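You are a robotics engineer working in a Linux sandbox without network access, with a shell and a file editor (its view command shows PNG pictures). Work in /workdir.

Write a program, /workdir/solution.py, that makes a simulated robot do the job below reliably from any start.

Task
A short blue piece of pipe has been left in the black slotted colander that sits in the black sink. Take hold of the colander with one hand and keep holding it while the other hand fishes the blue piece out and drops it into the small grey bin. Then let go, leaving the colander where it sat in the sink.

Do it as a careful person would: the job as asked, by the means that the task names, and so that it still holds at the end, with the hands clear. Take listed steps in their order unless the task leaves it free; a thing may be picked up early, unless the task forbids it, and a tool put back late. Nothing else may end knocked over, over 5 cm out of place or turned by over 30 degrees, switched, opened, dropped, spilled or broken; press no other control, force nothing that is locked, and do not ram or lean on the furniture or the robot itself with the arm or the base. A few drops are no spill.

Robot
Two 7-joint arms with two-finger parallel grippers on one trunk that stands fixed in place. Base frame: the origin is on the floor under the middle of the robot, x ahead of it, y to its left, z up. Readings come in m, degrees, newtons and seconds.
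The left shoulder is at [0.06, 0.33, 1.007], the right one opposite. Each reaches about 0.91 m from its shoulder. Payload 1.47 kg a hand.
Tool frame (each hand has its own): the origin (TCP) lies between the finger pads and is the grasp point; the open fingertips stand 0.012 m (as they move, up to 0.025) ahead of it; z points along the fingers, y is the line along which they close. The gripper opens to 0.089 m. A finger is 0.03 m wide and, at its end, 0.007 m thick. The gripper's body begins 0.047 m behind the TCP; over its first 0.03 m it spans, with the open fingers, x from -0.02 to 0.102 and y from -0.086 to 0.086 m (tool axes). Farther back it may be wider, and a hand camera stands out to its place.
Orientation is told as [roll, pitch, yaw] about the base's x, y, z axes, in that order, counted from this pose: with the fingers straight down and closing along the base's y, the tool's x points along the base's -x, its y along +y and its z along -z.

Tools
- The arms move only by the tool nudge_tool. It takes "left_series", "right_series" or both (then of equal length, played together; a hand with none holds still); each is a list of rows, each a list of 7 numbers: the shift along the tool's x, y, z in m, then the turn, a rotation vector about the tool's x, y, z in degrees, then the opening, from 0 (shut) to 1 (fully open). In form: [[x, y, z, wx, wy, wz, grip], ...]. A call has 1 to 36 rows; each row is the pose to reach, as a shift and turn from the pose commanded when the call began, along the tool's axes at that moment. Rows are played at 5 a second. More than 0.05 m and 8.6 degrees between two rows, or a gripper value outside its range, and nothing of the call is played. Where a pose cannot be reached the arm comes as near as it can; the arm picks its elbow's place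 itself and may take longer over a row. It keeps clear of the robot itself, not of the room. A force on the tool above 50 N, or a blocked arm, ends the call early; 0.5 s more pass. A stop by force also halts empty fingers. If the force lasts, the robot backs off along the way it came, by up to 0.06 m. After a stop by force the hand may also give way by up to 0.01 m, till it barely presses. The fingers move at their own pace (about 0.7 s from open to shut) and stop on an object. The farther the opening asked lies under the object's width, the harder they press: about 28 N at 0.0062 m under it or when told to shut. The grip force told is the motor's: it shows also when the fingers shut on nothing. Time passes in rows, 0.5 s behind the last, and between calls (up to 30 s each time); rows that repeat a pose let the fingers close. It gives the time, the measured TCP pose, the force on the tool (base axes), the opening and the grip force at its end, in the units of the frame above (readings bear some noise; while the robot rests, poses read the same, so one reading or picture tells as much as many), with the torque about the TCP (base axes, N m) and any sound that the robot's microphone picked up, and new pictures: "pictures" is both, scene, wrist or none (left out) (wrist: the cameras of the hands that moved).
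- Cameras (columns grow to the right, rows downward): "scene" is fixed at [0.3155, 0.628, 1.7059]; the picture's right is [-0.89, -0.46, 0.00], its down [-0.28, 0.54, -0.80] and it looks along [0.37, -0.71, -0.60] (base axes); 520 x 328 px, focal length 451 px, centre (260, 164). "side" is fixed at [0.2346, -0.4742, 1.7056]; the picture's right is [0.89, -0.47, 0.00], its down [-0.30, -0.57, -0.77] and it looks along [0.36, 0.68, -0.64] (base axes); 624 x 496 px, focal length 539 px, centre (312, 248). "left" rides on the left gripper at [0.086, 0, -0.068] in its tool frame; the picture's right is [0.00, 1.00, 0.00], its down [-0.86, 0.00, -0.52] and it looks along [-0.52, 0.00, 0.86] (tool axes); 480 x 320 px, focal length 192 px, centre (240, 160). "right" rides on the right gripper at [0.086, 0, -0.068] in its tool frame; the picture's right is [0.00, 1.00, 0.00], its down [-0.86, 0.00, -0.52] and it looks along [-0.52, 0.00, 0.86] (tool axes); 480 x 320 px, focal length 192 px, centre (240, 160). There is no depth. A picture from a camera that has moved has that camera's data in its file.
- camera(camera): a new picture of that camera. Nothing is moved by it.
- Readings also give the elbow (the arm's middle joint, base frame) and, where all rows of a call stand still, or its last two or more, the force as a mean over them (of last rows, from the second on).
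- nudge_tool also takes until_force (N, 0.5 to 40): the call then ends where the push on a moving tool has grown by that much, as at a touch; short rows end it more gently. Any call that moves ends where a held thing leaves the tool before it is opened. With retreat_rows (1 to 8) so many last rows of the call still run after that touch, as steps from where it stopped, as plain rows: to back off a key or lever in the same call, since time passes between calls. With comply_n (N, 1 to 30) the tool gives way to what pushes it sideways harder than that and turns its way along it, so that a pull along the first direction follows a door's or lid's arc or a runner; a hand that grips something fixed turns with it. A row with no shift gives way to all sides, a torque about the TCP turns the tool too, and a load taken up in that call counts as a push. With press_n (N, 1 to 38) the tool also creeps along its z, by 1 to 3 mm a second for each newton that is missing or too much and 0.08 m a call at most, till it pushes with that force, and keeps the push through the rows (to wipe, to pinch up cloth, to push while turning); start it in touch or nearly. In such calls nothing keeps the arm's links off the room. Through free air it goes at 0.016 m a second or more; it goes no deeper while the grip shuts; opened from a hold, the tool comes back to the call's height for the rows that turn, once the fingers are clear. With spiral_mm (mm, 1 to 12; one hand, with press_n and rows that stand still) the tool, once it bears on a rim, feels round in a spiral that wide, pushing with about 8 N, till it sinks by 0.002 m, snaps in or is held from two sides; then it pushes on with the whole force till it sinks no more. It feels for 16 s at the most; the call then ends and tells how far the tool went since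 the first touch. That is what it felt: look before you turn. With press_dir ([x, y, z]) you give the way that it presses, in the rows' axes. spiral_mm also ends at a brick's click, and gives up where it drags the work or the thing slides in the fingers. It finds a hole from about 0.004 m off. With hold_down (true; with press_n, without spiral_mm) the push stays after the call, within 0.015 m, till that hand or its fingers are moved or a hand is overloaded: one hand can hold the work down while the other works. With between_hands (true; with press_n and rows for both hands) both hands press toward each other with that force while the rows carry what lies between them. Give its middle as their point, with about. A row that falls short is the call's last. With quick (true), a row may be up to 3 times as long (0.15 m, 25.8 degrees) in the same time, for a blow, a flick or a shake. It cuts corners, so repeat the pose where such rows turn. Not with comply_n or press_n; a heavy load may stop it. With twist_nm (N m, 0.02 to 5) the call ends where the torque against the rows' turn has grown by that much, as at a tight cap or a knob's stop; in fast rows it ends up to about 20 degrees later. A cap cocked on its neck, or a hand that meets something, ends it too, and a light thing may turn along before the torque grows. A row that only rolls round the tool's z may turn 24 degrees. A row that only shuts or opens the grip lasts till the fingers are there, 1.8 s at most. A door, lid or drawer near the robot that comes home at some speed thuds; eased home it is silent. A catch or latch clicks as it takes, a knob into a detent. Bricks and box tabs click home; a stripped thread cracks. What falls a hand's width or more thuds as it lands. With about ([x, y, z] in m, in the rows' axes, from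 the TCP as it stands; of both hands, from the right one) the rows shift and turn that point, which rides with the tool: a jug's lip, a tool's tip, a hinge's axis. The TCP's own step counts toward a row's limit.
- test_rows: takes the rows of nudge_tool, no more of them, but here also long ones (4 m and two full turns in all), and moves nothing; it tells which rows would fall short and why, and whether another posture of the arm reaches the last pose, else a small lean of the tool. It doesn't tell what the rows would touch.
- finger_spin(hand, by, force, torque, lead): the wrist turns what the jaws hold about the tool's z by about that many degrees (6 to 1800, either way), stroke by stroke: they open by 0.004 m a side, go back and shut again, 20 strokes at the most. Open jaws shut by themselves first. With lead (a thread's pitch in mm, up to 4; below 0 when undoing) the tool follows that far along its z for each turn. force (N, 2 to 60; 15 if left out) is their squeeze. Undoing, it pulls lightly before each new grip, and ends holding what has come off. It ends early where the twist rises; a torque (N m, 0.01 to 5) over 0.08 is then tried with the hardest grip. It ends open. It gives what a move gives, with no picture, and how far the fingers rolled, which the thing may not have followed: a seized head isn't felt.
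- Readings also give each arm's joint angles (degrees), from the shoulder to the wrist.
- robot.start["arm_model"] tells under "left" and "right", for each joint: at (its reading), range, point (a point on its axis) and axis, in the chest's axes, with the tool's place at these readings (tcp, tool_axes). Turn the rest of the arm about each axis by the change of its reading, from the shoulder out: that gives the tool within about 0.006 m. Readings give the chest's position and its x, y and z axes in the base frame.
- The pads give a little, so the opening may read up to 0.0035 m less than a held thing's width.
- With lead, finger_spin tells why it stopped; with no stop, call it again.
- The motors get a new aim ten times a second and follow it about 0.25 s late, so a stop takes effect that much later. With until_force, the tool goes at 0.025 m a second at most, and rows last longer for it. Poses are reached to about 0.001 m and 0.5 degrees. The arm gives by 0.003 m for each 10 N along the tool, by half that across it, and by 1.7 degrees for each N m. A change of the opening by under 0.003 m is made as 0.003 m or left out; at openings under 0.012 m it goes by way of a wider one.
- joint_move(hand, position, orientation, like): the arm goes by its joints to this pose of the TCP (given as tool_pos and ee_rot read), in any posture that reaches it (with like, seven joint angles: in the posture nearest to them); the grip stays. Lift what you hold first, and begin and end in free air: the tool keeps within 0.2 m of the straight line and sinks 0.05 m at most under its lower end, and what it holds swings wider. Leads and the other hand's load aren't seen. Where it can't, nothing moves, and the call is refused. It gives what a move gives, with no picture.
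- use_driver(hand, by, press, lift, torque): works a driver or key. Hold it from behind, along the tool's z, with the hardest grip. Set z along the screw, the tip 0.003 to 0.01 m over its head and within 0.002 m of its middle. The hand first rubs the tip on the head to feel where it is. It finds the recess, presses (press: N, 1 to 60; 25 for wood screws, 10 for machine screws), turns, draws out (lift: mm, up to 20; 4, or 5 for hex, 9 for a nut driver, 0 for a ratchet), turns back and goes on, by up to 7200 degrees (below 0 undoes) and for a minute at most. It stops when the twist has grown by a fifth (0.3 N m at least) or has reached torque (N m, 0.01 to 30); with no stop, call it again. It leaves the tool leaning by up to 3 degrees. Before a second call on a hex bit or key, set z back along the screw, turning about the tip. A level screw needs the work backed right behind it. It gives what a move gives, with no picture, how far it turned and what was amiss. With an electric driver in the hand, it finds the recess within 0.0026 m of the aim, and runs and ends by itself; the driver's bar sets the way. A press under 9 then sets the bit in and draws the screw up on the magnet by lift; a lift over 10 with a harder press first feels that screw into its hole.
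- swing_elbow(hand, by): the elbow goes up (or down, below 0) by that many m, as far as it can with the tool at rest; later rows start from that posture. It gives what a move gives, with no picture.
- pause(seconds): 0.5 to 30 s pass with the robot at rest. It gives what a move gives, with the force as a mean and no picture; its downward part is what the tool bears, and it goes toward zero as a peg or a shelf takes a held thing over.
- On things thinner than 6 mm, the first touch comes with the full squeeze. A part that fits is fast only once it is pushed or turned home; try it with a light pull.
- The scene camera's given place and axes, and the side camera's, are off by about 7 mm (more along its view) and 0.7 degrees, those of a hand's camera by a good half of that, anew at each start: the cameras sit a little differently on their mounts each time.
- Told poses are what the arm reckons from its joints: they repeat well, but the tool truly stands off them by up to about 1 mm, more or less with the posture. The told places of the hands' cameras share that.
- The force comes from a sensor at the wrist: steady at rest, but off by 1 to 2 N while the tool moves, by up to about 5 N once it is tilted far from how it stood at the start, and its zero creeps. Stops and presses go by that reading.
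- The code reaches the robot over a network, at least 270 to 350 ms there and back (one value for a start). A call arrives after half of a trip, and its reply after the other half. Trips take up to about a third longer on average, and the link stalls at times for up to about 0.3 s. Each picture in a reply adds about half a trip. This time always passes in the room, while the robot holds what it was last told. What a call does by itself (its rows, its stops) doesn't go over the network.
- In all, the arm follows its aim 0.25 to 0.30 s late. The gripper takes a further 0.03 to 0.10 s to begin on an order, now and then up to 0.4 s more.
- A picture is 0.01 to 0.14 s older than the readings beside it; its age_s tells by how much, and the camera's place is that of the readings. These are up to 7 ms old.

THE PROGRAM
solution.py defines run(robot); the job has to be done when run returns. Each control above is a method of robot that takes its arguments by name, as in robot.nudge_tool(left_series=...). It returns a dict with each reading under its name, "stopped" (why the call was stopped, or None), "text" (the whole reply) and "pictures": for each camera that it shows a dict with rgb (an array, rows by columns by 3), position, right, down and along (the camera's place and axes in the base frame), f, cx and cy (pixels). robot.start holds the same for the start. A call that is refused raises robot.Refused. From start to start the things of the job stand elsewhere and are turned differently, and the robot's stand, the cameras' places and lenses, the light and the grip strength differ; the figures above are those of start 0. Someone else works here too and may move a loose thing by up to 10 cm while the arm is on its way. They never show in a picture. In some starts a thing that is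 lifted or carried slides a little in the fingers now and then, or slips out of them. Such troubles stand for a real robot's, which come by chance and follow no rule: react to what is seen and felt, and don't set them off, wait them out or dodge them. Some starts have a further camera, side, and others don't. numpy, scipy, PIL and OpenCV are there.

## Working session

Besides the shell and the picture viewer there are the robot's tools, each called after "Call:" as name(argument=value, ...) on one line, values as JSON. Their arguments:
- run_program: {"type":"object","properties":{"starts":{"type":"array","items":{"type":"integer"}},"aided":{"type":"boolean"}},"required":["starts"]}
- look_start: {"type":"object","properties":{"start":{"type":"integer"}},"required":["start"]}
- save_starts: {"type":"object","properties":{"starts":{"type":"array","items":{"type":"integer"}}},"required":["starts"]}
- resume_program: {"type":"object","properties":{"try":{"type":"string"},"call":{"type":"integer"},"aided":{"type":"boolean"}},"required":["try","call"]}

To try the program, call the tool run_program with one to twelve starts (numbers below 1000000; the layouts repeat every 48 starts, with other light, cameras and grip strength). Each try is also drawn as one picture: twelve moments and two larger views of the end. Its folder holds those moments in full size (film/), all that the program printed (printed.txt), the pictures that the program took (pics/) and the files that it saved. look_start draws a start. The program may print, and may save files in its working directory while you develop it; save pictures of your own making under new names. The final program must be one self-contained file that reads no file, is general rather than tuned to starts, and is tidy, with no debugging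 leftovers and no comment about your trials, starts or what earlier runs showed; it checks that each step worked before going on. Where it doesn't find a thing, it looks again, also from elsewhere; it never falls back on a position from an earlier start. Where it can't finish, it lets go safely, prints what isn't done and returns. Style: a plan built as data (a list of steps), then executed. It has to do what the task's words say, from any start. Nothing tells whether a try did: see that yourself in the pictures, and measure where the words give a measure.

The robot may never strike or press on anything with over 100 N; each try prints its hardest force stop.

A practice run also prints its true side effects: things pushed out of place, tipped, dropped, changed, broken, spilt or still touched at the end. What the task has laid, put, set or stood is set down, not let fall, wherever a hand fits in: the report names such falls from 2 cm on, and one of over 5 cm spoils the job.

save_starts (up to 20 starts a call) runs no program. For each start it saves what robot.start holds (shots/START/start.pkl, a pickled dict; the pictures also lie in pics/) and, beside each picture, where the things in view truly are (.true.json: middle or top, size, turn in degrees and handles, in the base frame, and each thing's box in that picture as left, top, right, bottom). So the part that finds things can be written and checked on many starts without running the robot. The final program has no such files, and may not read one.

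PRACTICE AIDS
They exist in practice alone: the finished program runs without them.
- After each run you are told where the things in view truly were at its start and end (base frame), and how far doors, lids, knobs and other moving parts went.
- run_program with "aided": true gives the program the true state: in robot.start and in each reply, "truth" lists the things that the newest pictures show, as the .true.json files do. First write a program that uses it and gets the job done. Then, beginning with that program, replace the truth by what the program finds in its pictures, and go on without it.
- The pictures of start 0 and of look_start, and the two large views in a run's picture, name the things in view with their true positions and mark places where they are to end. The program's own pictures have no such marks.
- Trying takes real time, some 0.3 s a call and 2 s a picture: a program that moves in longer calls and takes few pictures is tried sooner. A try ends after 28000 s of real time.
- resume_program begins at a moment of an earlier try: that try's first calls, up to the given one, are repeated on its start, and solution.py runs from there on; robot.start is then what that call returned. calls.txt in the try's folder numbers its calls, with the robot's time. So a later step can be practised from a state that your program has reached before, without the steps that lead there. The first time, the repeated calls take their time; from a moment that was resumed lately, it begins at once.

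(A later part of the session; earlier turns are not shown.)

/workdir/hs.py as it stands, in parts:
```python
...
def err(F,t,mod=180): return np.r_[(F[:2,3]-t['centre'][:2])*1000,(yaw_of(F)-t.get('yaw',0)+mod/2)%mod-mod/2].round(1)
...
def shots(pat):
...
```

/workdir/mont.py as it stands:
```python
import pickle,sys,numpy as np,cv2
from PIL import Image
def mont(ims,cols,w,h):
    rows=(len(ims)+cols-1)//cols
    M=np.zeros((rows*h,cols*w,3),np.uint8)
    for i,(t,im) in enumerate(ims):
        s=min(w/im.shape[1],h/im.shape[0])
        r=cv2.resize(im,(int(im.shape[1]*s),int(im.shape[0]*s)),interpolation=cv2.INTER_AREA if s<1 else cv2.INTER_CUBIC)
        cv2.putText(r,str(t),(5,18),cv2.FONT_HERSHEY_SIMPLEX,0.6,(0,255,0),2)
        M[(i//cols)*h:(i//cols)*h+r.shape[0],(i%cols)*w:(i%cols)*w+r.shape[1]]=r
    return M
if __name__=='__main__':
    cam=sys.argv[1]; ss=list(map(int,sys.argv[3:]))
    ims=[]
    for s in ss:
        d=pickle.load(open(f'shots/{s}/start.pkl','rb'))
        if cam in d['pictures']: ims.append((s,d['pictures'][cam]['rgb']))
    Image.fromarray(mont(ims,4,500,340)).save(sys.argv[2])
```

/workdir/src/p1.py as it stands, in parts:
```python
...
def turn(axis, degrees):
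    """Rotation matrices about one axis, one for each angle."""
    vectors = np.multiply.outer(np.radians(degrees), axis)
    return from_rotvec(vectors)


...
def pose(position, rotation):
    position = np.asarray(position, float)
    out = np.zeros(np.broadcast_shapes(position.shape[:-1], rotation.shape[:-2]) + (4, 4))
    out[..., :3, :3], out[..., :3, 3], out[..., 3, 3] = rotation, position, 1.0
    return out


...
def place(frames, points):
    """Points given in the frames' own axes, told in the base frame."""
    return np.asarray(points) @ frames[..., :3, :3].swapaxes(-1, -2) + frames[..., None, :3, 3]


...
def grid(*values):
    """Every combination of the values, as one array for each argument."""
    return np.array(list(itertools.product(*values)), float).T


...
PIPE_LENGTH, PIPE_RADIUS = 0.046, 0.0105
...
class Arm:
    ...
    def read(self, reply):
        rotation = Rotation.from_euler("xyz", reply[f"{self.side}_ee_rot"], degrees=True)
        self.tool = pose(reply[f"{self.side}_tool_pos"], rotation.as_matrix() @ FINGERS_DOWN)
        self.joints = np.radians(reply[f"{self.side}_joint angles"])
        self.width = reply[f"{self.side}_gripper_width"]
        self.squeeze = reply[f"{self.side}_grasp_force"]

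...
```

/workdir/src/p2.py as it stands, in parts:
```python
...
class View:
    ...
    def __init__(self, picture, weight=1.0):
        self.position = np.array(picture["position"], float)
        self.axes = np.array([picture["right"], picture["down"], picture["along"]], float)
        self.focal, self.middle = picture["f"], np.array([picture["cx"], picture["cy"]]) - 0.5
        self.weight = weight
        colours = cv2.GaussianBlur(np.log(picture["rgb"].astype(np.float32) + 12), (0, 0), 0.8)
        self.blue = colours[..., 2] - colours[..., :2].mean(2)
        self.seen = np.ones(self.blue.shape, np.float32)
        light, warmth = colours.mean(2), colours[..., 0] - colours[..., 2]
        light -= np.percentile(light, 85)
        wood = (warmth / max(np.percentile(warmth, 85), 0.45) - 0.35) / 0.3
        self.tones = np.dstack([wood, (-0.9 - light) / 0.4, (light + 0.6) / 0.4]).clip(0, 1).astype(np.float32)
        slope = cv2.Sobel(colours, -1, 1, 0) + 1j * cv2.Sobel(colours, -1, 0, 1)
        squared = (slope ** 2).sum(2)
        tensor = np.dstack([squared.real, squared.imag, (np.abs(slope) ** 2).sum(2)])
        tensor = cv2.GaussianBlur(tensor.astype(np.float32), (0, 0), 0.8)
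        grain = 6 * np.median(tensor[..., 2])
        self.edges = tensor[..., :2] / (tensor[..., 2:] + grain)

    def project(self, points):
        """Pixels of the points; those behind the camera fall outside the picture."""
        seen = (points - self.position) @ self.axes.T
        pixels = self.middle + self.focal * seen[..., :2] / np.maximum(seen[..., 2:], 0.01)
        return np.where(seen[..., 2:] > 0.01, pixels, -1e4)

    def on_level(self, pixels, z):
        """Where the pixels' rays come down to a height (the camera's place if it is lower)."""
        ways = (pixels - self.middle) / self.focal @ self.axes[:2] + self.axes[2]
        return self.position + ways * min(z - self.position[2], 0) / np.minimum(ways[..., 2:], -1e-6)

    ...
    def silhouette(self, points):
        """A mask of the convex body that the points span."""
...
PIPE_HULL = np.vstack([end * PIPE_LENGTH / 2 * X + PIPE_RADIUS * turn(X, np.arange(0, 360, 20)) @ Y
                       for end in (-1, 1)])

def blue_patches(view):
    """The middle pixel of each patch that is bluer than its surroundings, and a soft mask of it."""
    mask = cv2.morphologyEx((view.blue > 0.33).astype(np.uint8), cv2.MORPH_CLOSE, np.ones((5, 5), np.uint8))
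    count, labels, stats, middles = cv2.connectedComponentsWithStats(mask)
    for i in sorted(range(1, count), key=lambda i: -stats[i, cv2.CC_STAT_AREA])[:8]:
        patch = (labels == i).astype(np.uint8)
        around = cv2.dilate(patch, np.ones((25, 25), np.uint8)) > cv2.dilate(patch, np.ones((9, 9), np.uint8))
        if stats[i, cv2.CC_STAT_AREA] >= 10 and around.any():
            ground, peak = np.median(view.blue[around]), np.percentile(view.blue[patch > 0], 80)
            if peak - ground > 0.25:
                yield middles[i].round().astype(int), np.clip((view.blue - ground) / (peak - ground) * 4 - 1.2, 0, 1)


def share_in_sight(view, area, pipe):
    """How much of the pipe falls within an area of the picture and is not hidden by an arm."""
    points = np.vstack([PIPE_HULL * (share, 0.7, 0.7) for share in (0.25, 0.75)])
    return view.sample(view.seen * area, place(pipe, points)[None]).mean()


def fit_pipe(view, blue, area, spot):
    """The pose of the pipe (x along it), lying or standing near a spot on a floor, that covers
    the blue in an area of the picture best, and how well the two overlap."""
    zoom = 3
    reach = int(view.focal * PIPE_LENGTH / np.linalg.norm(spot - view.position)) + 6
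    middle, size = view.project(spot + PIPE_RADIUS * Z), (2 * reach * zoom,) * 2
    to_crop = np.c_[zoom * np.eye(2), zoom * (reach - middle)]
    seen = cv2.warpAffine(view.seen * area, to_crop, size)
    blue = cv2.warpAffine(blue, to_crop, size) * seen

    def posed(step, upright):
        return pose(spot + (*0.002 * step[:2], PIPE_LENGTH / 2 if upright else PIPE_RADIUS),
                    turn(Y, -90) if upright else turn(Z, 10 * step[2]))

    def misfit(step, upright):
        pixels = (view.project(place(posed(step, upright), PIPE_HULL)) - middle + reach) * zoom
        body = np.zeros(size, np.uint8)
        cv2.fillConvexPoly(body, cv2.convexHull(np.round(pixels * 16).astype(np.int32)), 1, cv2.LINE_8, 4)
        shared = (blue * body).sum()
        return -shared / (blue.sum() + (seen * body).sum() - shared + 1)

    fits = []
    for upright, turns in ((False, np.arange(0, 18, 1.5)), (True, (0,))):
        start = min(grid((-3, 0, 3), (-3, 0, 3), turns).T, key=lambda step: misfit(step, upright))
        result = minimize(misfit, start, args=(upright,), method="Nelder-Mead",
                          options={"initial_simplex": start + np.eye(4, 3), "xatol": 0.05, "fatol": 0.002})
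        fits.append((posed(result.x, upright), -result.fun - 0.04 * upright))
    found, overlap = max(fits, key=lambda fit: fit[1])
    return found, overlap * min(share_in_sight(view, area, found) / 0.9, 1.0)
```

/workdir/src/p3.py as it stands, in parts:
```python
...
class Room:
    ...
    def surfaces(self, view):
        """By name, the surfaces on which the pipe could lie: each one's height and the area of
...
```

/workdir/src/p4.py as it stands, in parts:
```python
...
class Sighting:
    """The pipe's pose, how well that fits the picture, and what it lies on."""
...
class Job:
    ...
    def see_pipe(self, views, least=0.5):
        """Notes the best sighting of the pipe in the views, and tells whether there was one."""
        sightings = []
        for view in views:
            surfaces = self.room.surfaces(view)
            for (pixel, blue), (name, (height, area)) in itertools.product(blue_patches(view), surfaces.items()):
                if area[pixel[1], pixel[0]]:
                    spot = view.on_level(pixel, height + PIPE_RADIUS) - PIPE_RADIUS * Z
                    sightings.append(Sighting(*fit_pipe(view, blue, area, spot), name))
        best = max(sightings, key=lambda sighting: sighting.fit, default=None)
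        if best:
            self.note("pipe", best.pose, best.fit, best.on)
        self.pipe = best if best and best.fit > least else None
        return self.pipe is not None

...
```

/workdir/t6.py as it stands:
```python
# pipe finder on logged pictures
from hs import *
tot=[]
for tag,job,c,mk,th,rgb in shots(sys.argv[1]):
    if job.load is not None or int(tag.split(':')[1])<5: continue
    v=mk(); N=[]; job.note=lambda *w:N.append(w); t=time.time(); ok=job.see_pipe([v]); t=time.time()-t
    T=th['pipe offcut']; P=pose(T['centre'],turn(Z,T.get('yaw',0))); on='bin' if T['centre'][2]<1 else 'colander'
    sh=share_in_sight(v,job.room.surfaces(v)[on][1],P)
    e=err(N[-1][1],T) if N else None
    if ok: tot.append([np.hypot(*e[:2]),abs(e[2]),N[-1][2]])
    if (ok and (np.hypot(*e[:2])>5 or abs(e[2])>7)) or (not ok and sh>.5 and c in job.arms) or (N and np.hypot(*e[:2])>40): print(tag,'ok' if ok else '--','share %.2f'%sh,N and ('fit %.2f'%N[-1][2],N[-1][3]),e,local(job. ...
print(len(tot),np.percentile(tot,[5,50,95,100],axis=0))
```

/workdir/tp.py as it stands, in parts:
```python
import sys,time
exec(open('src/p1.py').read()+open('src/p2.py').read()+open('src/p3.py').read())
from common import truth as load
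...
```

View /workdir/view/b1.png

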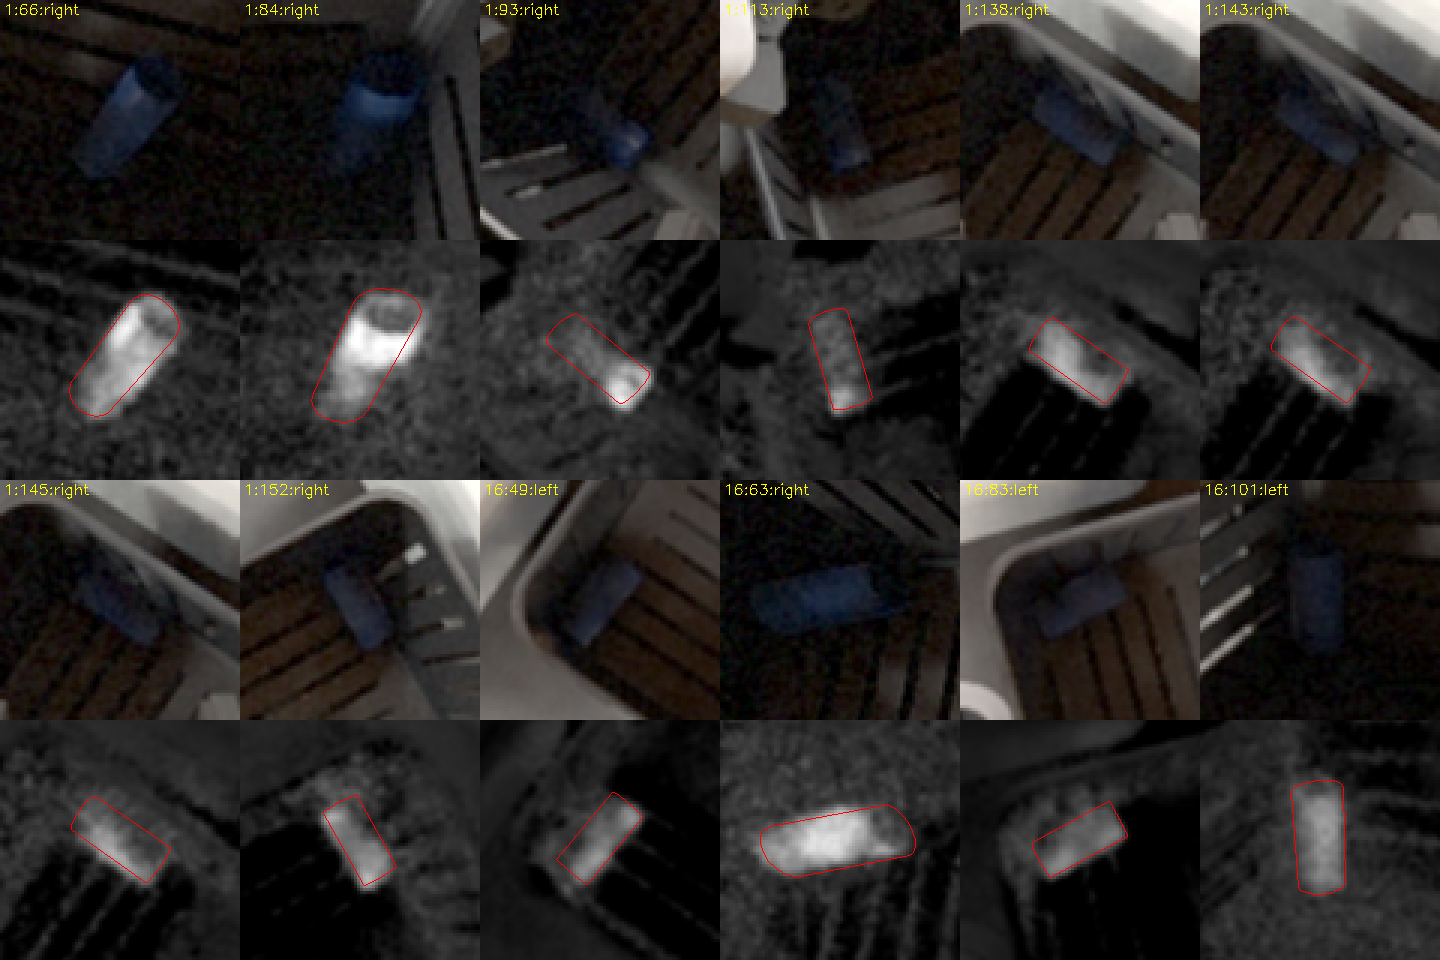

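```bash
cd /workdir && python - <<'EOF'
p=open('src/p2.py').read()
a=p.index("def blue_patches"); b=p.index("def share_in_sight")
p=p[:a]+'''def blue_spots(view, area, height):
    """Up to two spots on a surface that look bluer than their surroundings."""
    radius = int(view.focal * PIPE_RADIUS / max(view.position[2] - height, 0.1)) + 1
    contrast = cv2.blur(view.blue, (radius + 1,) * 2) - cv2.blur(view.blue, (8 * radius + 1,) * 2)
    contrast *= view.seen * area
    for _ in range(2):
        _, peak, _, pixel = cv2.minMaxLoc(contrast)
        if peak > 0.13:
            yield view.on_level(np.array(pixel), height + PIPE_RADIUS) - PIPE_RADIUS * Z
        cv2.circle(contrast, pixel, 4 * radius, 0, -1)


'''+p[b:]
p=p.replace("def fit_pipe(view, blue, area, spot):","def fit_pipe(view, area, spot):")
p=p.replace("reach = int(view.focal * PIPE_LENGTH / np.linalg.norm(spot - view.position)) + 6","reach = int(view.focal * PIPE_LENGTH / np.linalg.norm(spot - view.position)) + 8")
p=p.replace('''    blue = cv2.warpAffine(blue, to_crop, size) * seen
''','''    blue = cv2.warpAffine(view.blue, to_crop, size)
    blue -= np.percentile(blue[seen > 0], PCT)
    nearby_peak = np.maximum(cv2.dilate(blue, np.ones((DIL * zoom,) * 2, np.uint8)), FLO)
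    blue = np.clip(4 * blue / nearby_peak - 1.2, 0, 1) * seen
''')
p=p.replace("grid((-3, 0, 3), (-3, 0, 3), turns)","grid((-5, 0, 5), (-5, 0, 5), turns)").replace("0.04 * upright","0.1 * upright").replace("start + np.eye(4, 3), \"xatol\": 0.05","start + 1.5 * np.eye(4, 3), \"xatol\": 0.05")
p+="\n\nPCT, DIL, FLO = eval(__import__('os').environ.get('PP', '60,5,.28'))\n"
open('src/p2.py','w').write(p)
p=open('src/p4.py').read()
a=p.index("            surfaces = self.room.surfaces(view)\n"); b=p.index("        best = max(sightings")
p=p[:a]+'''            for name, (height, area) in self.room.surfaces(view).items():
                sightings += [Sighting(*fit_pipe(view, area, spot), name) for spot in blue_spots(view, area, height)]
'''+p[b:]
open('src/p4.py','w').write(p)
t=open('t6.py').read()
t=t.replace("or (N and np.hypot(*e[:2])>40): print","or (N and np.hypot(*e[:2])>40 and N[-1][2]>.25): print").replace("if ok: tot","if ok and c in job.arms and job.arms[c].squeeze<5: tot").replace("(ok and (np","(ok and c in job.arms and job.arms[c].squeeze<5 and (np")
open('t6.py','w').write(t)
EOF
(python t6.py 'runs/012*' > o1.txt 2>&1 & python t6.py 'runs/010*' > o2.txt 2>&1; wait; cat o1.txt o2.txt)
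```

```text
012_start1:86:scene -- share 0.00 ('fit 0.49', 'bench') [-99.3 -74.4  11. ] [10.2  8.1] t 0.2
012_start1:87:side ok share 0.40 ('fit 0.63', 'bench') [   6.6 -410.4  -84.5] [10.2  8.2] t 0.3
012_start1:93:right ok share 1.00 ('fit 0.63', 'colander') [-1.3 -7.2  0.5] [10.2  8.3] t 0.1
012_start1:97:right -- share 0.67 ('fit 0.22', 'colander') [ -0.9 -11.   17.1] [10.2  8.3] t 0.1
012_start1:98:right -- share 0.65 ('fit 0.11', 'flange') [ -4.  169.7  45.7] [10.2  8.3] t 0.1
012_start1:109:scene -- share 0.00 ('fit 0.48', 'bench') [-105.5  -72.6   14.6] [10.28  6.56] t 0.2
012_start1:110:side ok share 0.14 ('fit 0.64', 'bench') [   5.6 -409.1  -81.1] [10.28  6.56] t 0.2
012_start1:139:right ok share 1.00 ('fit 0.67', 'colander') [-2.9 -0.6 -8.6] [ 9.55 -8.43] t 0.2
012_start1:145:right ok share 1.00 ('fit 0.68', 'colander') [-3.3 -0.5 -7.9] [ 9.55 -8.43] t 0.1
012_start1:147:scene ok share 0.00 ('fit 0.51', 'bench') [-264.5  -66.5   11.9] [ 9.55 -8.43] t 0.2
012_start1:148:side ok share 0.00 ('fit 0.64', 'bench') [-155.2 -403.2  -83.5] [ 9.55 -8.43] t 0.2
012_start16:12:right ok share 1.00 ('fit 0.86', 'colander') [-1.6  5.3  1.1] [-0.   -2.97] t 0.2
012_start16:64:scene -- share 0.00 ('fit 0.31', 'bench') [-233.  -250.4  -43.9] [ 9.83 -7.42] t 0.2
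012_start16:65:side ok share 1.00 ('fit 0.58', 'bench') [-516.4  -23.5  -57.5] [ 9.9  -7.35] t 0.2
012_start16:79:scene -- share 0.00 ('fit 0.34', 'bench') [-235.7 -254.   -44.7] [10.04 -7.92] t 0.2
012_start16:87:left -- share 0.00 ('fit 0.44', 'bin') [-125.2 -316.1   73.7] [10.04 -7.92] t 0.1
43 [[0.41 0.21 0.65]
 [1.8  1.5  0.76]
 [4.17 6.1  0.86]
 [7.32 8.6  0.87]]
010_start13:45:left -- share 0.00 ('fit 0.27', 'sink') [ 463.2 -148.    30.5] [20.8 25.2] t 0.2
010_start16:12:right ok share 1.00 ('fit 0.85', 'colander') [-1.9  5.2  0.4] [-0.   -2.97] t 0.2
010_start16:38:right ok share 0.00 ('fit 0.50', 'bench') [-351.1  223.7   58.4] [ 2.4  21.35] t 0.2
010_start16:42:left -- share 1.00 ('fit 0.49', 'bin') [-0.3  2.2 -0.1] [ 2.4  21.35] t 0.2
010_start16:43:right ok share 0.00 ('fit 0.53', 'bin') [ -7.6 -70.3   1.4] [ 2.4  21.35] t 0.2
010_start20:41:left -- share 0.00 ('fit 0.48', 'sink') [ 278.7 -107.3   31.3] [28.8 25.2] t 0.2
010_start20:46:left -- share 0.00 ('fit 0.47', 'sink') [ 278.2 -108.4   25.6] [28.8 25.2] t 0.2
010_start23:24:scene ok share 0.00 ('fit 0.69', 'flange') [-42.  339.8 -38.2] [3.5  6.02] t 0.2
010_start23:25:side -- share 0.00 ('fit 0.42', 'bench') [-311.3  270.3  -26.1] [3.57 5.95] t 0.3
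010_start23:50:right -- share 0.00 ('fit 0.40', 'bench') [-214.9  113.2   70.9] [14.98 23.5 ] t 0.2
010_start23:53:left ok share 1.00 ('fit 0.72', 'bench') [-186.5  219.    -0.2] [14.98 23.5 ] t 0.1
010_start23:54:left ok share 1.00 ('fit 0.73', 'bench') [-186.7  219.5   -0.4] [14.98 23.5 ] t 0.1
010_start23:55:right -- share 0.00 ('fit 0.43', 'bench') [-210.   108.8   70.6] [14.98 23.5 ] t 0.2
010_start24:21:right -- share 1.00 ('fit 0.50', 'colander') [ 0.1  0.2 -1.9] [-0.05 -3.  ] t 0.2
010_start24:44:left -- share 0.00 ('fit 0.50', 'sink') [  64.2 -442.5   29.7] [24.21 23.38] t 0.2
010_start25:40:left -- share 0.00 ('fit 0.31', 'colander') [ 232.7 -156.5  -80.7] [17.9 24. ] t 0.2
010_start25:45:left -- share 0.00 ('fit 0.30', 'colander') [ 233.8 -158.   -76.9] [17.9 24. ] t 0.2
107 [[  0.64   0.13   0.59]
 [  2.09   0.9    0.78]
 [  4.21   3.24   0.95]
 [416.31  58.4    0.96]]
```

```bash
cd /workdir && cat > v7.py <<'EOF'
from hs import *
want=sys.argv[2:]; ims=[]
for tag,job,c,mk,th,rgb in shots(sys.argv[1]):
    if not any(w in tag for w in want): continue
    v=mk(); N=[]; job.note=lambda *w:N.append(w); job.see_pipe([v]); im=(255*(rgb/255)**.7).astype(np.uint8).copy()
    for n,(h,a) in job.room.surfaces(v).items():
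        cv2.drawContours(im,cv2.findContours(a.astype(np.uint8),cv2.RETR_LIST,cv2.CHAIN_APPROX_NONE)[0],-1,(0,255,0),1)
    if N: cv2.polylines(im,[cv2.convexHull(v.project(place(N[-1][1],PIPE_HULL*1.4)).astype(np.int32))],True,(255,0,0),1)
    im=cv2.resize(im,(480,320)); cv2.putText(im,tag[4:]+(' %.2f'%N[-1][2] if N else ''),(3,14),0,.5,(255,255,0),1); ims.append(im)
rows=[np.hstack((ims+[ims[0]*0]*3)[i:i+3]) for i in range(0,len(ims),3)]
Image.fromarray(np.vstack(rows)).save('view/b1.png')
EOF
python v7.py 'runs/01[02]*' 012_start1:87: 010_start16:38: 010_start16:42: 010_start16:43: 010_start20:41: 010_start23:24: 010_start23:53: 010_start24:21: 010_start24:44:
```

```text
(no output)
```

View /workdir/view/b1.png

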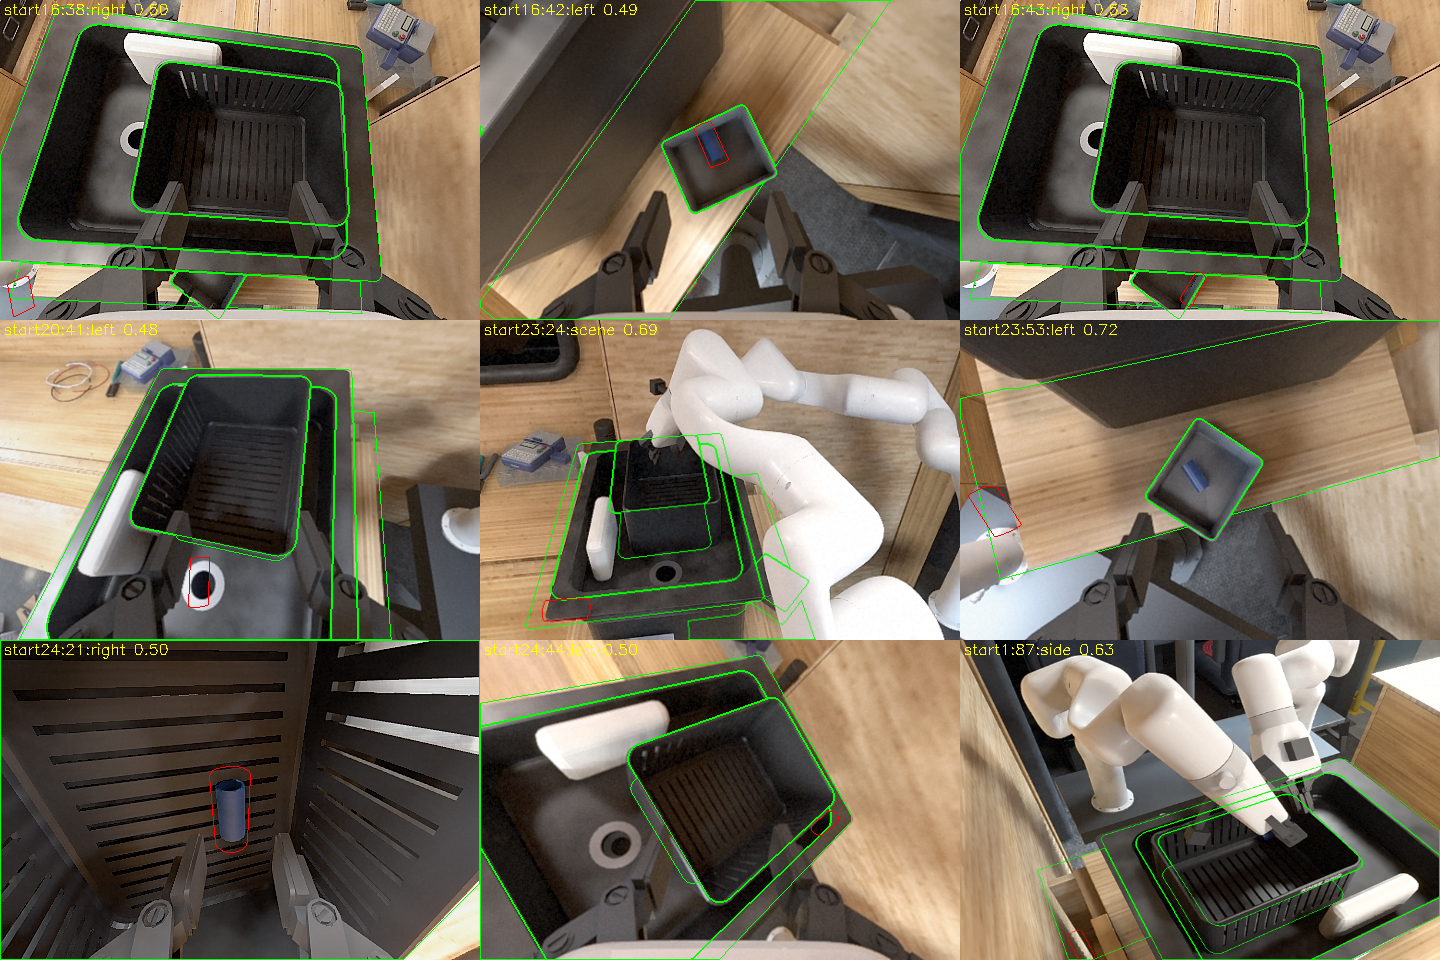

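```bash
cd /workdir && python - <<'EOF'
p=open('src/p2.py').read()
p=p.replace('''        self.blue = colours[..., 2] - colours[..., :2].mean(2)
''','''        smooth = cv2.GaussianBlur(picture["rgb"].astype(np.float32), (0, 0), 0.8) + OFF
        self.blue = np.maximum(np.log(smooth[..., 2] / smooth[..., :2].mean(2)) - NEU, 0)
''')
p=p.replace("PCT, DIL, FLO = eval(__import__('os').environ.get('PP', '60,5,.28'))","PCT, DIL, FLO, OFF, NEU = eval(__import__('os').environ.get('PP', '60,5,.35,6,.05'))")
open('src/p2.py','w').write(p)
EOF
cat > t7.py <<'EOF'
from hs import *
TR=[];FA=[];MISS=[]
for tag,job,c,mk,th,rgb in shots(sys.argv[1]):
    if job.load is not None or int(tag.split(':')[1])<5: continue
    v=mk(); T=th['pipe offcut']; P=pose(T['centre'],turn(Z,T.get('yaw',0))); on='bin' if T['centre'][2]<1 else 'colander'; S=job.room.surfaces(v)
    sh=share_in_sight(v,S[on][1],P); got=False
    for n,(h,a) in S.items():
        for spot in blue_spots(v,a,h):
            F,fit=fit_pipe(v,a,spot); e=err(F,T); m=v.silhouette(place(F,PIPE_HULL))&a&(v.seen>0)
            b=v.blue[m].mean() if m.any() else 0
            if np.hypot(*e[:2])<25:
                if not got and sh>.9 and c in job.arms and job.arms[c].squeeze<5: TR.append((fit,b,np.hypot(*e[:2]),abs(e[2]),tag))
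                got=True
            elif fit>.25: FA.append((round(fit,2),round(float(b),2),n,tag))
    if not got and sh>.9: MISS.append(tag)
A=np.array([t[:4] for t in TR]); print(len(A),'fit,blue,err,yaw\n',np.percentile(A,[0,5,50,95,100],axis=0).T)
print('low',[(round(t[0],2),round(float(t[1]),2),t[4]) for t in sorted(TR)[:4]]); print('false',len(FA),sorted(FA)[::-1][:7]); print('miss',MISS)
EOF
(python t7.py 'runs/012*' > o1.txt 2>&1; python t7.py 'runs/009*' >> o1.txt 2>&1 & python t7.py 'runs/010*' > o2.txt 2>&1; wait; cat o1.txt o2.txt) | sed 's/np.float64//g'
```

```text
42 fit,blue,err,yaw
 [[ 0.32  0.48  0.74  0.83  0.85]
 [ 0.12  0.14  0.27  0.64  0.64]
 [ 0.45  0.77  2.55  4.6   6.84]
 [ 0.2   0.2   1.75 10.04 15.8 ]]
low [((0.32), 0.13, '012_start1:113:right'), ((0.33), 0.12, '012_start16:68:left'), ((0.47), 0.14, '012_start16:83:left'), ((0.54), 0.16, '012_start16:49:left')]
false 1 [((0.4), 0.3, 'colander', '012_start16:46:side')]
miss ['012_start16:46:side', '012_start16:65:side']
110 fit,blue,err,yaw
 [[0.7  0.74 0.86 0.94 0.96]
 [0.39 0.44 0.6  0.77 0.87]
 [0.32 0.67 2.31 4.04 5.48]
 [0.   0.1  0.8  3.15 4.3 ]]
low [((0.7), 0.78, '009_start3:7:right'), ((0.72), 0.78, '009_start3:6:right'), ((0.73), 0.7, '009_start2:8:right'), ((0.73), 0.79, '009_start12:8:right')]
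false 4 [((0.68), 0.34, 'colander', '009_start9:21:right'), ((0.33), 0.2, 'colander', '009_start3:20:right'), ((0.28), 0.13, 'colander', '009_start9:7:right'), ((0.28), 0.08, 'colander', '009_start13:22:right')]
miss []
107 fit,blue,err,yaw
 [[0.66 0.75 0.87 0.95 0.96]
 [0.24 0.39 0.57 0.78 0.84]
 [0.22 0.5  2.15 3.99 9.59]
 [0.   0.1  0.9  3.71 5.3 ]]
low [((0.66), 0.53, '010_start22:41:right'), ((0.66), 0.53, '010_start22:40:right'), ((0.72), 0.83, '010_start26:9:right'), ((0.72), 0.83, '010_start26:8:right')]
false 4 [((0.56), 0.18, 'sink', '010_start20:46:left'), ((0.53), 0.18, 'sink', '010_start20:41:left'), ((0.3), 0.09, 'colander', '010_start13:22:right'), ((0.28), 0.18, 'colander', '010_start20:22:right')]
miss []
```

```bash
cd /workdir && wc -l src/*.py && cat build.sh && cat src/p1.py
```

```text
   45 src/dev.py
   28 src/exp.py
  289 src/p1.py
  270 src/p2.py
  341 src/p3.py
  467 src/p4.py
 1440 total
#!/bin/bash
cd /workdir
python - "$@" <<'PY'
import sys
s="\n\n\n".join(open(f'src/p{i}.py').read().strip('\n') for i in(1,2,3,4))+"\n"
if 'dev' in sys.argv: s+=open('src/dev.py').read()
open('solution.py','w').write(s)
PY
python -c "import solution"
"""Hold the colander with one hand while the other moves the blue pipe into the grey bin.

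The file has five parts: geometry, a model of the arms, vision, the choice of grasps and
paths, and the job itself, which is a list of steps (PLAN) that run() works through.
Lengths are in metres and poses are 4 x 4 matrices in the robot's base frame.
"""
import collections
import contextlib
import itertools
from dataclasses import dataclass, replace
from typing import Callable

import cv2
import numpy as np
from scipy.optimize import minimize
from scipy.spatial.transform import Rotation

# ------------------------------------------------------------------------------ geometry

X, Y, Z = np.eye(3)
FINGERS_DOWN = np.diag([-1.0, 1.0, -1.0])


def turn(axis, degrees):
    """Rotation matrices about one axis, one for each angle."""
    vectors = np.multiply.outer(np.radians(degrees), axis)
    return from_rotvec(vectors)


def from_rotvec(vectors):
    flat = Rotation.from_rotvec(np.reshape(vectors, (-1, 3))).as_matrix()
    return flat.reshape(np.shape(vectors) + (3,))


def to_rotvec(rotations):
    flat = Rotation.from_matrix(np.reshape(rotations, (-1, 3, 3))).as_rotvec()
    return flat.reshape(np.shape(rotations)[:-1])


def pose(position, rotation):
    position = np.asarray(position, float)
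    out = np.zeros(np.broadcast_shapes(position.shape[:-1], rotation.shape[:-2]) + (4, 4))
    out[..., :3, :3], out[..., :3, 3], out[..., 3, 3] = rotation, position, 1.0
    return out


def flat_pose(x, y, yaw):
    return pose([x, y, 0.0], turn(Z, yaw))


def yaw_of(frame):
    return np.degrees(np.arctan2(frame[1, 0], frame[0, 0]))


def shifted(frames, shift):
    return pose(frames[..., :3, 3] + shift, frames[..., :3, :3])


def place(frames, points):
    """Points given in the frames' own axes, told in the base frame."""
    return np.asarray(points) @ frames[..., :3, :3].swapaxes(-1, -2) + frames[..., None, :3, 3]


def local(frame, points):
    """Points of the base frame, told in one frame's own axes."""
    return (points - frame[:3, 3]) @ frame[:3, :3]


def between(first, last, shares):
    """Poses on the straight way from first to last; the shares make a new axis."""
    shares = np.asarray(shares)[:, None]
    shift = (last[..., :3, 3] - first[..., :3, 3])[..., None, :]
    spin = to_rotvec(last[..., :3, :3] @ first[..., :3, :3].swapaxes(-1, -2))[..., None, :]
    return pose(first[..., None, :3, 3] + shares * shift,
                from_rotvec(shares * spin) @ first[..., None, :3, :3])


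def gap(first, last):
    """Distance (m) and angle (degrees) between two poses."""
    spin = to_rotvec(first[:3, :3].T @ last[:3, :3])
    return np.linalg.norm(last[:3, 3] - first[:3, 3]), np.degrees(np.linalg.norm(spin))


def grid(*values):
    """Every combination of the values, as one array for each argument."""
    return np.array(list(itertools.product(*values)), float).T


@dataclass(frozen=True)
class Outline:
    """A level rectangle with round corners, centred on its thing's frame."""
    half_x: float
    half_y: float
    corner: float
    z: float

    def outside(self, points):
        """Signed level distance from the outline."""
        dx = np.abs(points[..., 0]) - (self.half_x - self.corner)
        dy = np.abs(points[..., 1]) - (self.half_y - self.corner)
        beyond = np.hypot(np.maximum(dx, 0), np.maximum(dy, 0))
        return beyond + np.minimum(np.maximum(dx, dy), 0) - self.corner

    def samples(self, step):
        """Points along the straight sides, and the sides' directions there."""
        points, tangents = [], []
        for along, across, length, offset in ((X, Y, self.half_x, self.half_y),
                                              (Y, X, self.half_y, self.half_x)):
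            span = length - self.corner
            for side, s in itertools.product((-1, 1), np.linspace(-span, span, int(2 * span / step))):
                points.append(s * along + side * offset * across + self.z * Z)
                tangents.append(along)
        return np.array(points), np.array(tangents)

    def grown(self, by):
        return Outline(self.half_x + by, self.half_y + by, max(self.corner + by, 0.0), self.z)


def prism(level, z, bottom, top):
    """Signed distance from an upright prism, given the level distance from its section."""
    upright = np.maximum(z - top, bottom - z)
    beyond = np.hypot(np.maximum(level, 0), np.maximum(upright, 0))
    return beyond + np.minimum(np.maximum(level, upright), 0)


# Measures of the workplace and the things in it. Where they stand is found in the pictures.
# The sink's frame has x along its length and y toward its front, where the robot stands.
BENCH_TOP = 0.900
BENCH = Outline(0.400, 0.335, 0.0, BENCH_TOP)
SINK_FLANGE = Outline(0.262, 0.190, 0.012, 1.140)
SINK_BODY = Outline(0.225, 0.175, 0.030, 1.140)
SINK_MOUTH = Outline(0.215, 0.165, 0.030, 1.140)
SINK_FLOOR = 1.061
SIDE_WALL, SIDE_WALL_SKEW, CABINET = -0.418, 0.1, 0.85
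COLANDER_RIM = Outline(0.1283, 0.0983, 0.020, 1.183)
COLANDER_FLOOR = 1.065
BIN_RIM = Outline(0.054, 0.064, 0.008, 0.950)
BIN_FOOT = Outline(0.050, 0.060, 0.004, BENCH_TOP)
BIN_FLOOR = 0.904
WALL = 0.004
PIPE_LENGTH, PIPE_RADIUS = 0.046, 0.0105

# ---------------------------------------------------------------------------------- arms

TRUNK_RADIUS, STAND_TOP = 0.05, 0.76
FULL_OPENING = 0.089
FULL_REACH = 0.649
WRIST_BEHIND_TCP, WRIST_OFFSET = 0.247, 0.076
CAMERA_AT = np.array([0.086, 0.0, -0.068])
CAMERA_LEAN = 31.0

# Balls that cover the right arm when all its joints read 0: link, x, y, z from the shoulder,
# radius. The left arm is its mirror image.
LINK_BALLS = np.array([
    (0, 0, 0, -0.2, 0.05), (0, 0, 0, -0.1, 0.055), (0, 0, 0, 0, 0.058),
    (1, 0, 0.08, 0, 0.05), (1, 0, 0.08, 0.1, 0.05), (1, 0, 0, 0.1, 0.048),
    (1, 0, 0, 0.16, 0.046), (1, 0, 0, 0.21, 0.046),
    (2, 0.03, 0, 0.26, 0.048), (2, 0.053, 0.03, 0.293, 0.048), (2, 0.053, -0.02, 0.293, 0.048),
    (3, 0.053, -0.07, 0.293, 0.045), (3, 0.015, -0.07, 0.335, 0.043),
    (3, -0.025, -0.06, 0.38, 0.046), (3, -0.025, 0, 0.39, 0.045), (3, -0.025, 0, 0.44, 0.044),
    (4, -0.025, -0.005, 0.49, 0.043), (4, -0.025, -0.035, 0.54, 0.04),
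    (4, -0.025, -0.058, 0.585, 0.038), (4, -0.025, -0.06, 0.636, 0.04),
    (5, -0.025, 0.025, 0.636, 0.043), (5, -0.025, -0.01, 0.636, 0.043),
    (5, -0.065, 0, 0.64, 0.043)])
BELOW_WRIST = LINK_BALLS[:, 0] < 5

# Balls of the hand in the tool frame: x, y, z, radius.
PALM_BALLS = np.array([
    (0, 0, -0.07, 0.023), (0, -0.032, -0.07, 0.023), (0, 0.032, -0.07, 0.023),
    (0, -0.022, -0.1, 0.031), (0, 0.022, -0.1, 0.031), (0, -0.008, -0.13, 0.037),
    (0, 0.008, -0.13, 0.037), (0, 0, -0.165, 0.039), (0, -0.047, -0.165, 0.012),
    (0, 0.047, -0.165, 0.012), (0, 0, -0.2, 0.04), (0, 0, -0.247, 0.044),
    (-0.042, 0, -0.102, 0.018), (-0.053, -0.01, -0.088, 0.006), (-0.053, 0.01, -0.088, 0.006),
    (-0.053, -0.01, -0.116, 0.006), (-0.053, 0.01, -0.116, 0.006)])
CAMERA_BALLS = np.array([(0.06, 0, -0.1, 0.008), (0.089, 0, -0.078, 0.019)])


def link_angle(width):
    """How far the fingers' links stand out from the tool's z at this opening."""
    return np.arcsin((width / 2 - 0.009) / 0.055)


def tip_ahead(width):
    """How far the fingertips stand ahead of the TCP at this opening."""
    return 0.055 * np.cos(link_angle(width)) - 0.030


def finger_balls(width, side):
    pad, tip, knuckle = width / 2, tip_ahead(width), link_angle(width) + np.radians(30)
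    balls = [(edge * (0.015 - r), pad + r, tip - back, r) for edge in (-1, 1)
             for r, back in ((0.0035, 0.0035), (0.0045, 0.018), (0.007, 0.036))]
    balls += [(0, pad + 0.018, tip - 0.054, 0.014),
              (0, 0.035 + 0.046 * np.sin(knuckle), 0.046 * np.cos(knuckle) - 0.091, 0.009)]
    return np.array(balls) * (1, side, 1, 1)


def hand_balls(width):
    return np.vstack([finger_balls(width, -1), finger_balls(width, 1), PALM_BALLS, CAMERA_BALLS])


def spacing(centres, radii, other_centres, other_radii):
    """The narrowest gap between two sets of balls (the first may come in a batch)."""
    a, b = centres.astype(np.float32), other_centres.astype(np.float32)
    squares = (a * a).sum(-1)[..., None] - 2 * a @ b.swapaxes(-1, -2) + (b * b).sum(-1)[..., None, :]
    gaps = np.sqrt(np.maximum(squares, 0)) - np.add.outer(radii, other_radii).astype(np.float32)
    return gaps.min((-1, -2))


class Arm:
    """Kinematics and latest readings of one arm."""

    def __init__(self, side, start):
        model = start["arm_model"][side]
        chest = pose(start["chest position"], np.array(start["chest axes"]).T)
        self.side = side
        self.points = place(chest, model["point"])
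        self.axes = np.array(model["axis"]) @ chest[:3, :3].T
        self.axes /= np.linalg.norm(self.axes, axis=1, keepdims=True)
        self.shoulder = self.points[0]
        self.at, self.range = np.radians(model["at"]), np.radians(model["range"])
        self.tool_at = chest @ pose(model["tcp"], np.array(model["tool_axes"]).T)
        self.twists = np.zeros((7, 4, 4))
        self.twists[:, :3, :3] = np.cross(np.eye(3), self.axes[:, None])
        self.twists[:, :3, 3] = np.cross(self.points, self.axes)
        self.links = LINK_BALLS[:, 0].astype(int)
        upright = self.shoulder + LINK_BALLS[:, 1:4] * (1, -1 if side == "left" else 1, 1)
        back = np.linalg.inv(self.frames(np.zeros(7)))[self.links]
        self.link_centres = place(back, upright[:, None])
        self.opening = FULL_OPENING
        self.read(start)

    def read(self, reply):
        rotation = Rotation.from_euler("xyz", reply[f"{self.side}_ee_rot"], degrees=True)
        self.tool = pose(reply[f"{self.side}_tool_pos"], rotation.as_matrix() @ FINGERS_DOWN)
        self.joints = np.radians(reply[f"{self.side}_joint angles"])
        self.width = reply[f"{self.side}_gripper_width"]
        self.squeeze = reply[f"{self.side}_grasp_force"]

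    def frames(self, joints):
        """How each link has moved from where the model was told."""
        angles = (joints - self.at)[..., None, None]
        moves = (np.eye(4) + np.sin(angles) * self.twists
                 + (1 - np.cos(angles)) * (self.twists @ self.twists))
        for i in range(1, 7):
            moves[..., i, :, :] = moves[..., i - 1, :, :] @ moves[..., i, :, :]
        return moves

    def balls(self, joints, hand):
        """Centres and radii of the balls of the whole arm, links first."""
        frames = self.frames(joints)
        links = place(frames[..., self.links, :, :], self.link_centres)[..., 0, :]
        rest = place(frames[..., -1, :, :] @ self.tool_at, hand[:, :3])
        return np.concatenate([links, rest], -2), np.r_[LINK_BALLS[:, 4], hand[:, 3]]

    def spare_reach(self, tools):
        """How much nearer the wrist is to the shoulder than the stretched arm would put it."""
        axis = tools[..., :3, 2]
        wrist = tools[..., :3, 3] - WRIST_BEHIND_TCP * axis - self.shoulder
        along = (wrist * axis).sum(-1)
        across = np.linalg.norm(wrist - along[..., None] * axis, axis=-1)
        return FULL_REACH - np.hypot(along, across - WRIST_OFFSET)

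    def follow(self, paths):
        """The joints with which the arm would follow each path, moving them least, and
        by how much it would miss each pose."""
        joints, found, misses = np.tile(self.joints, (len(paths), 1)), [], []
        for aim in paths.swapaxes(0, 1):
            for _ in range(3):
                frames = self.frames(joints)
                tool = frames[:, -1] @ self.tool_at
                rest = aim[:, :3, :3] @ tool[:, :3, :3].swapaxes(1, 2)
                spin = (rest - rest.swapaxes(1, 2))[:, (2, 0, 1), (1, 2, 0)] / 2
                error = np.hstack([aim[:, :3, 3] - tool[:, :3, 3], 0.2 * spin])
                axes = (frames[..., :3, :3] @ self.axes[..., None])[..., 0]
                levers = tool[:, None, :3, 3] - place(frames, self.points[:, None])[..., 0, :]
                rates = np.concatenate([np.cross(axes, levers), 0.2 * axes], -1)
                normal = rates.swapaxes(1, 2) @ rates + 2e-5 * np.eye(6)
                step = (rates @ np.linalg.solve(normal, error[..., None]))[..., 0]
                joints = joints + np.clip(step, -0.4, 0.4)
            found.append(joints)
            misses.append(np.linalg.norm(error, axis=1))
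        return np.stack(found, 1), np.stack(misses, 1)

    def spare_angle(self, joints):
        """Degrees left to the nearest joint stop, or to the stretched elbow."""
        stops = np.minimum(joints - self.range[:, 0], self.range[:, 1] - joints).min(-1)
        return np.minimum(np.degrees(stops), np.degrees(joints[..., 3]) - 30)
```

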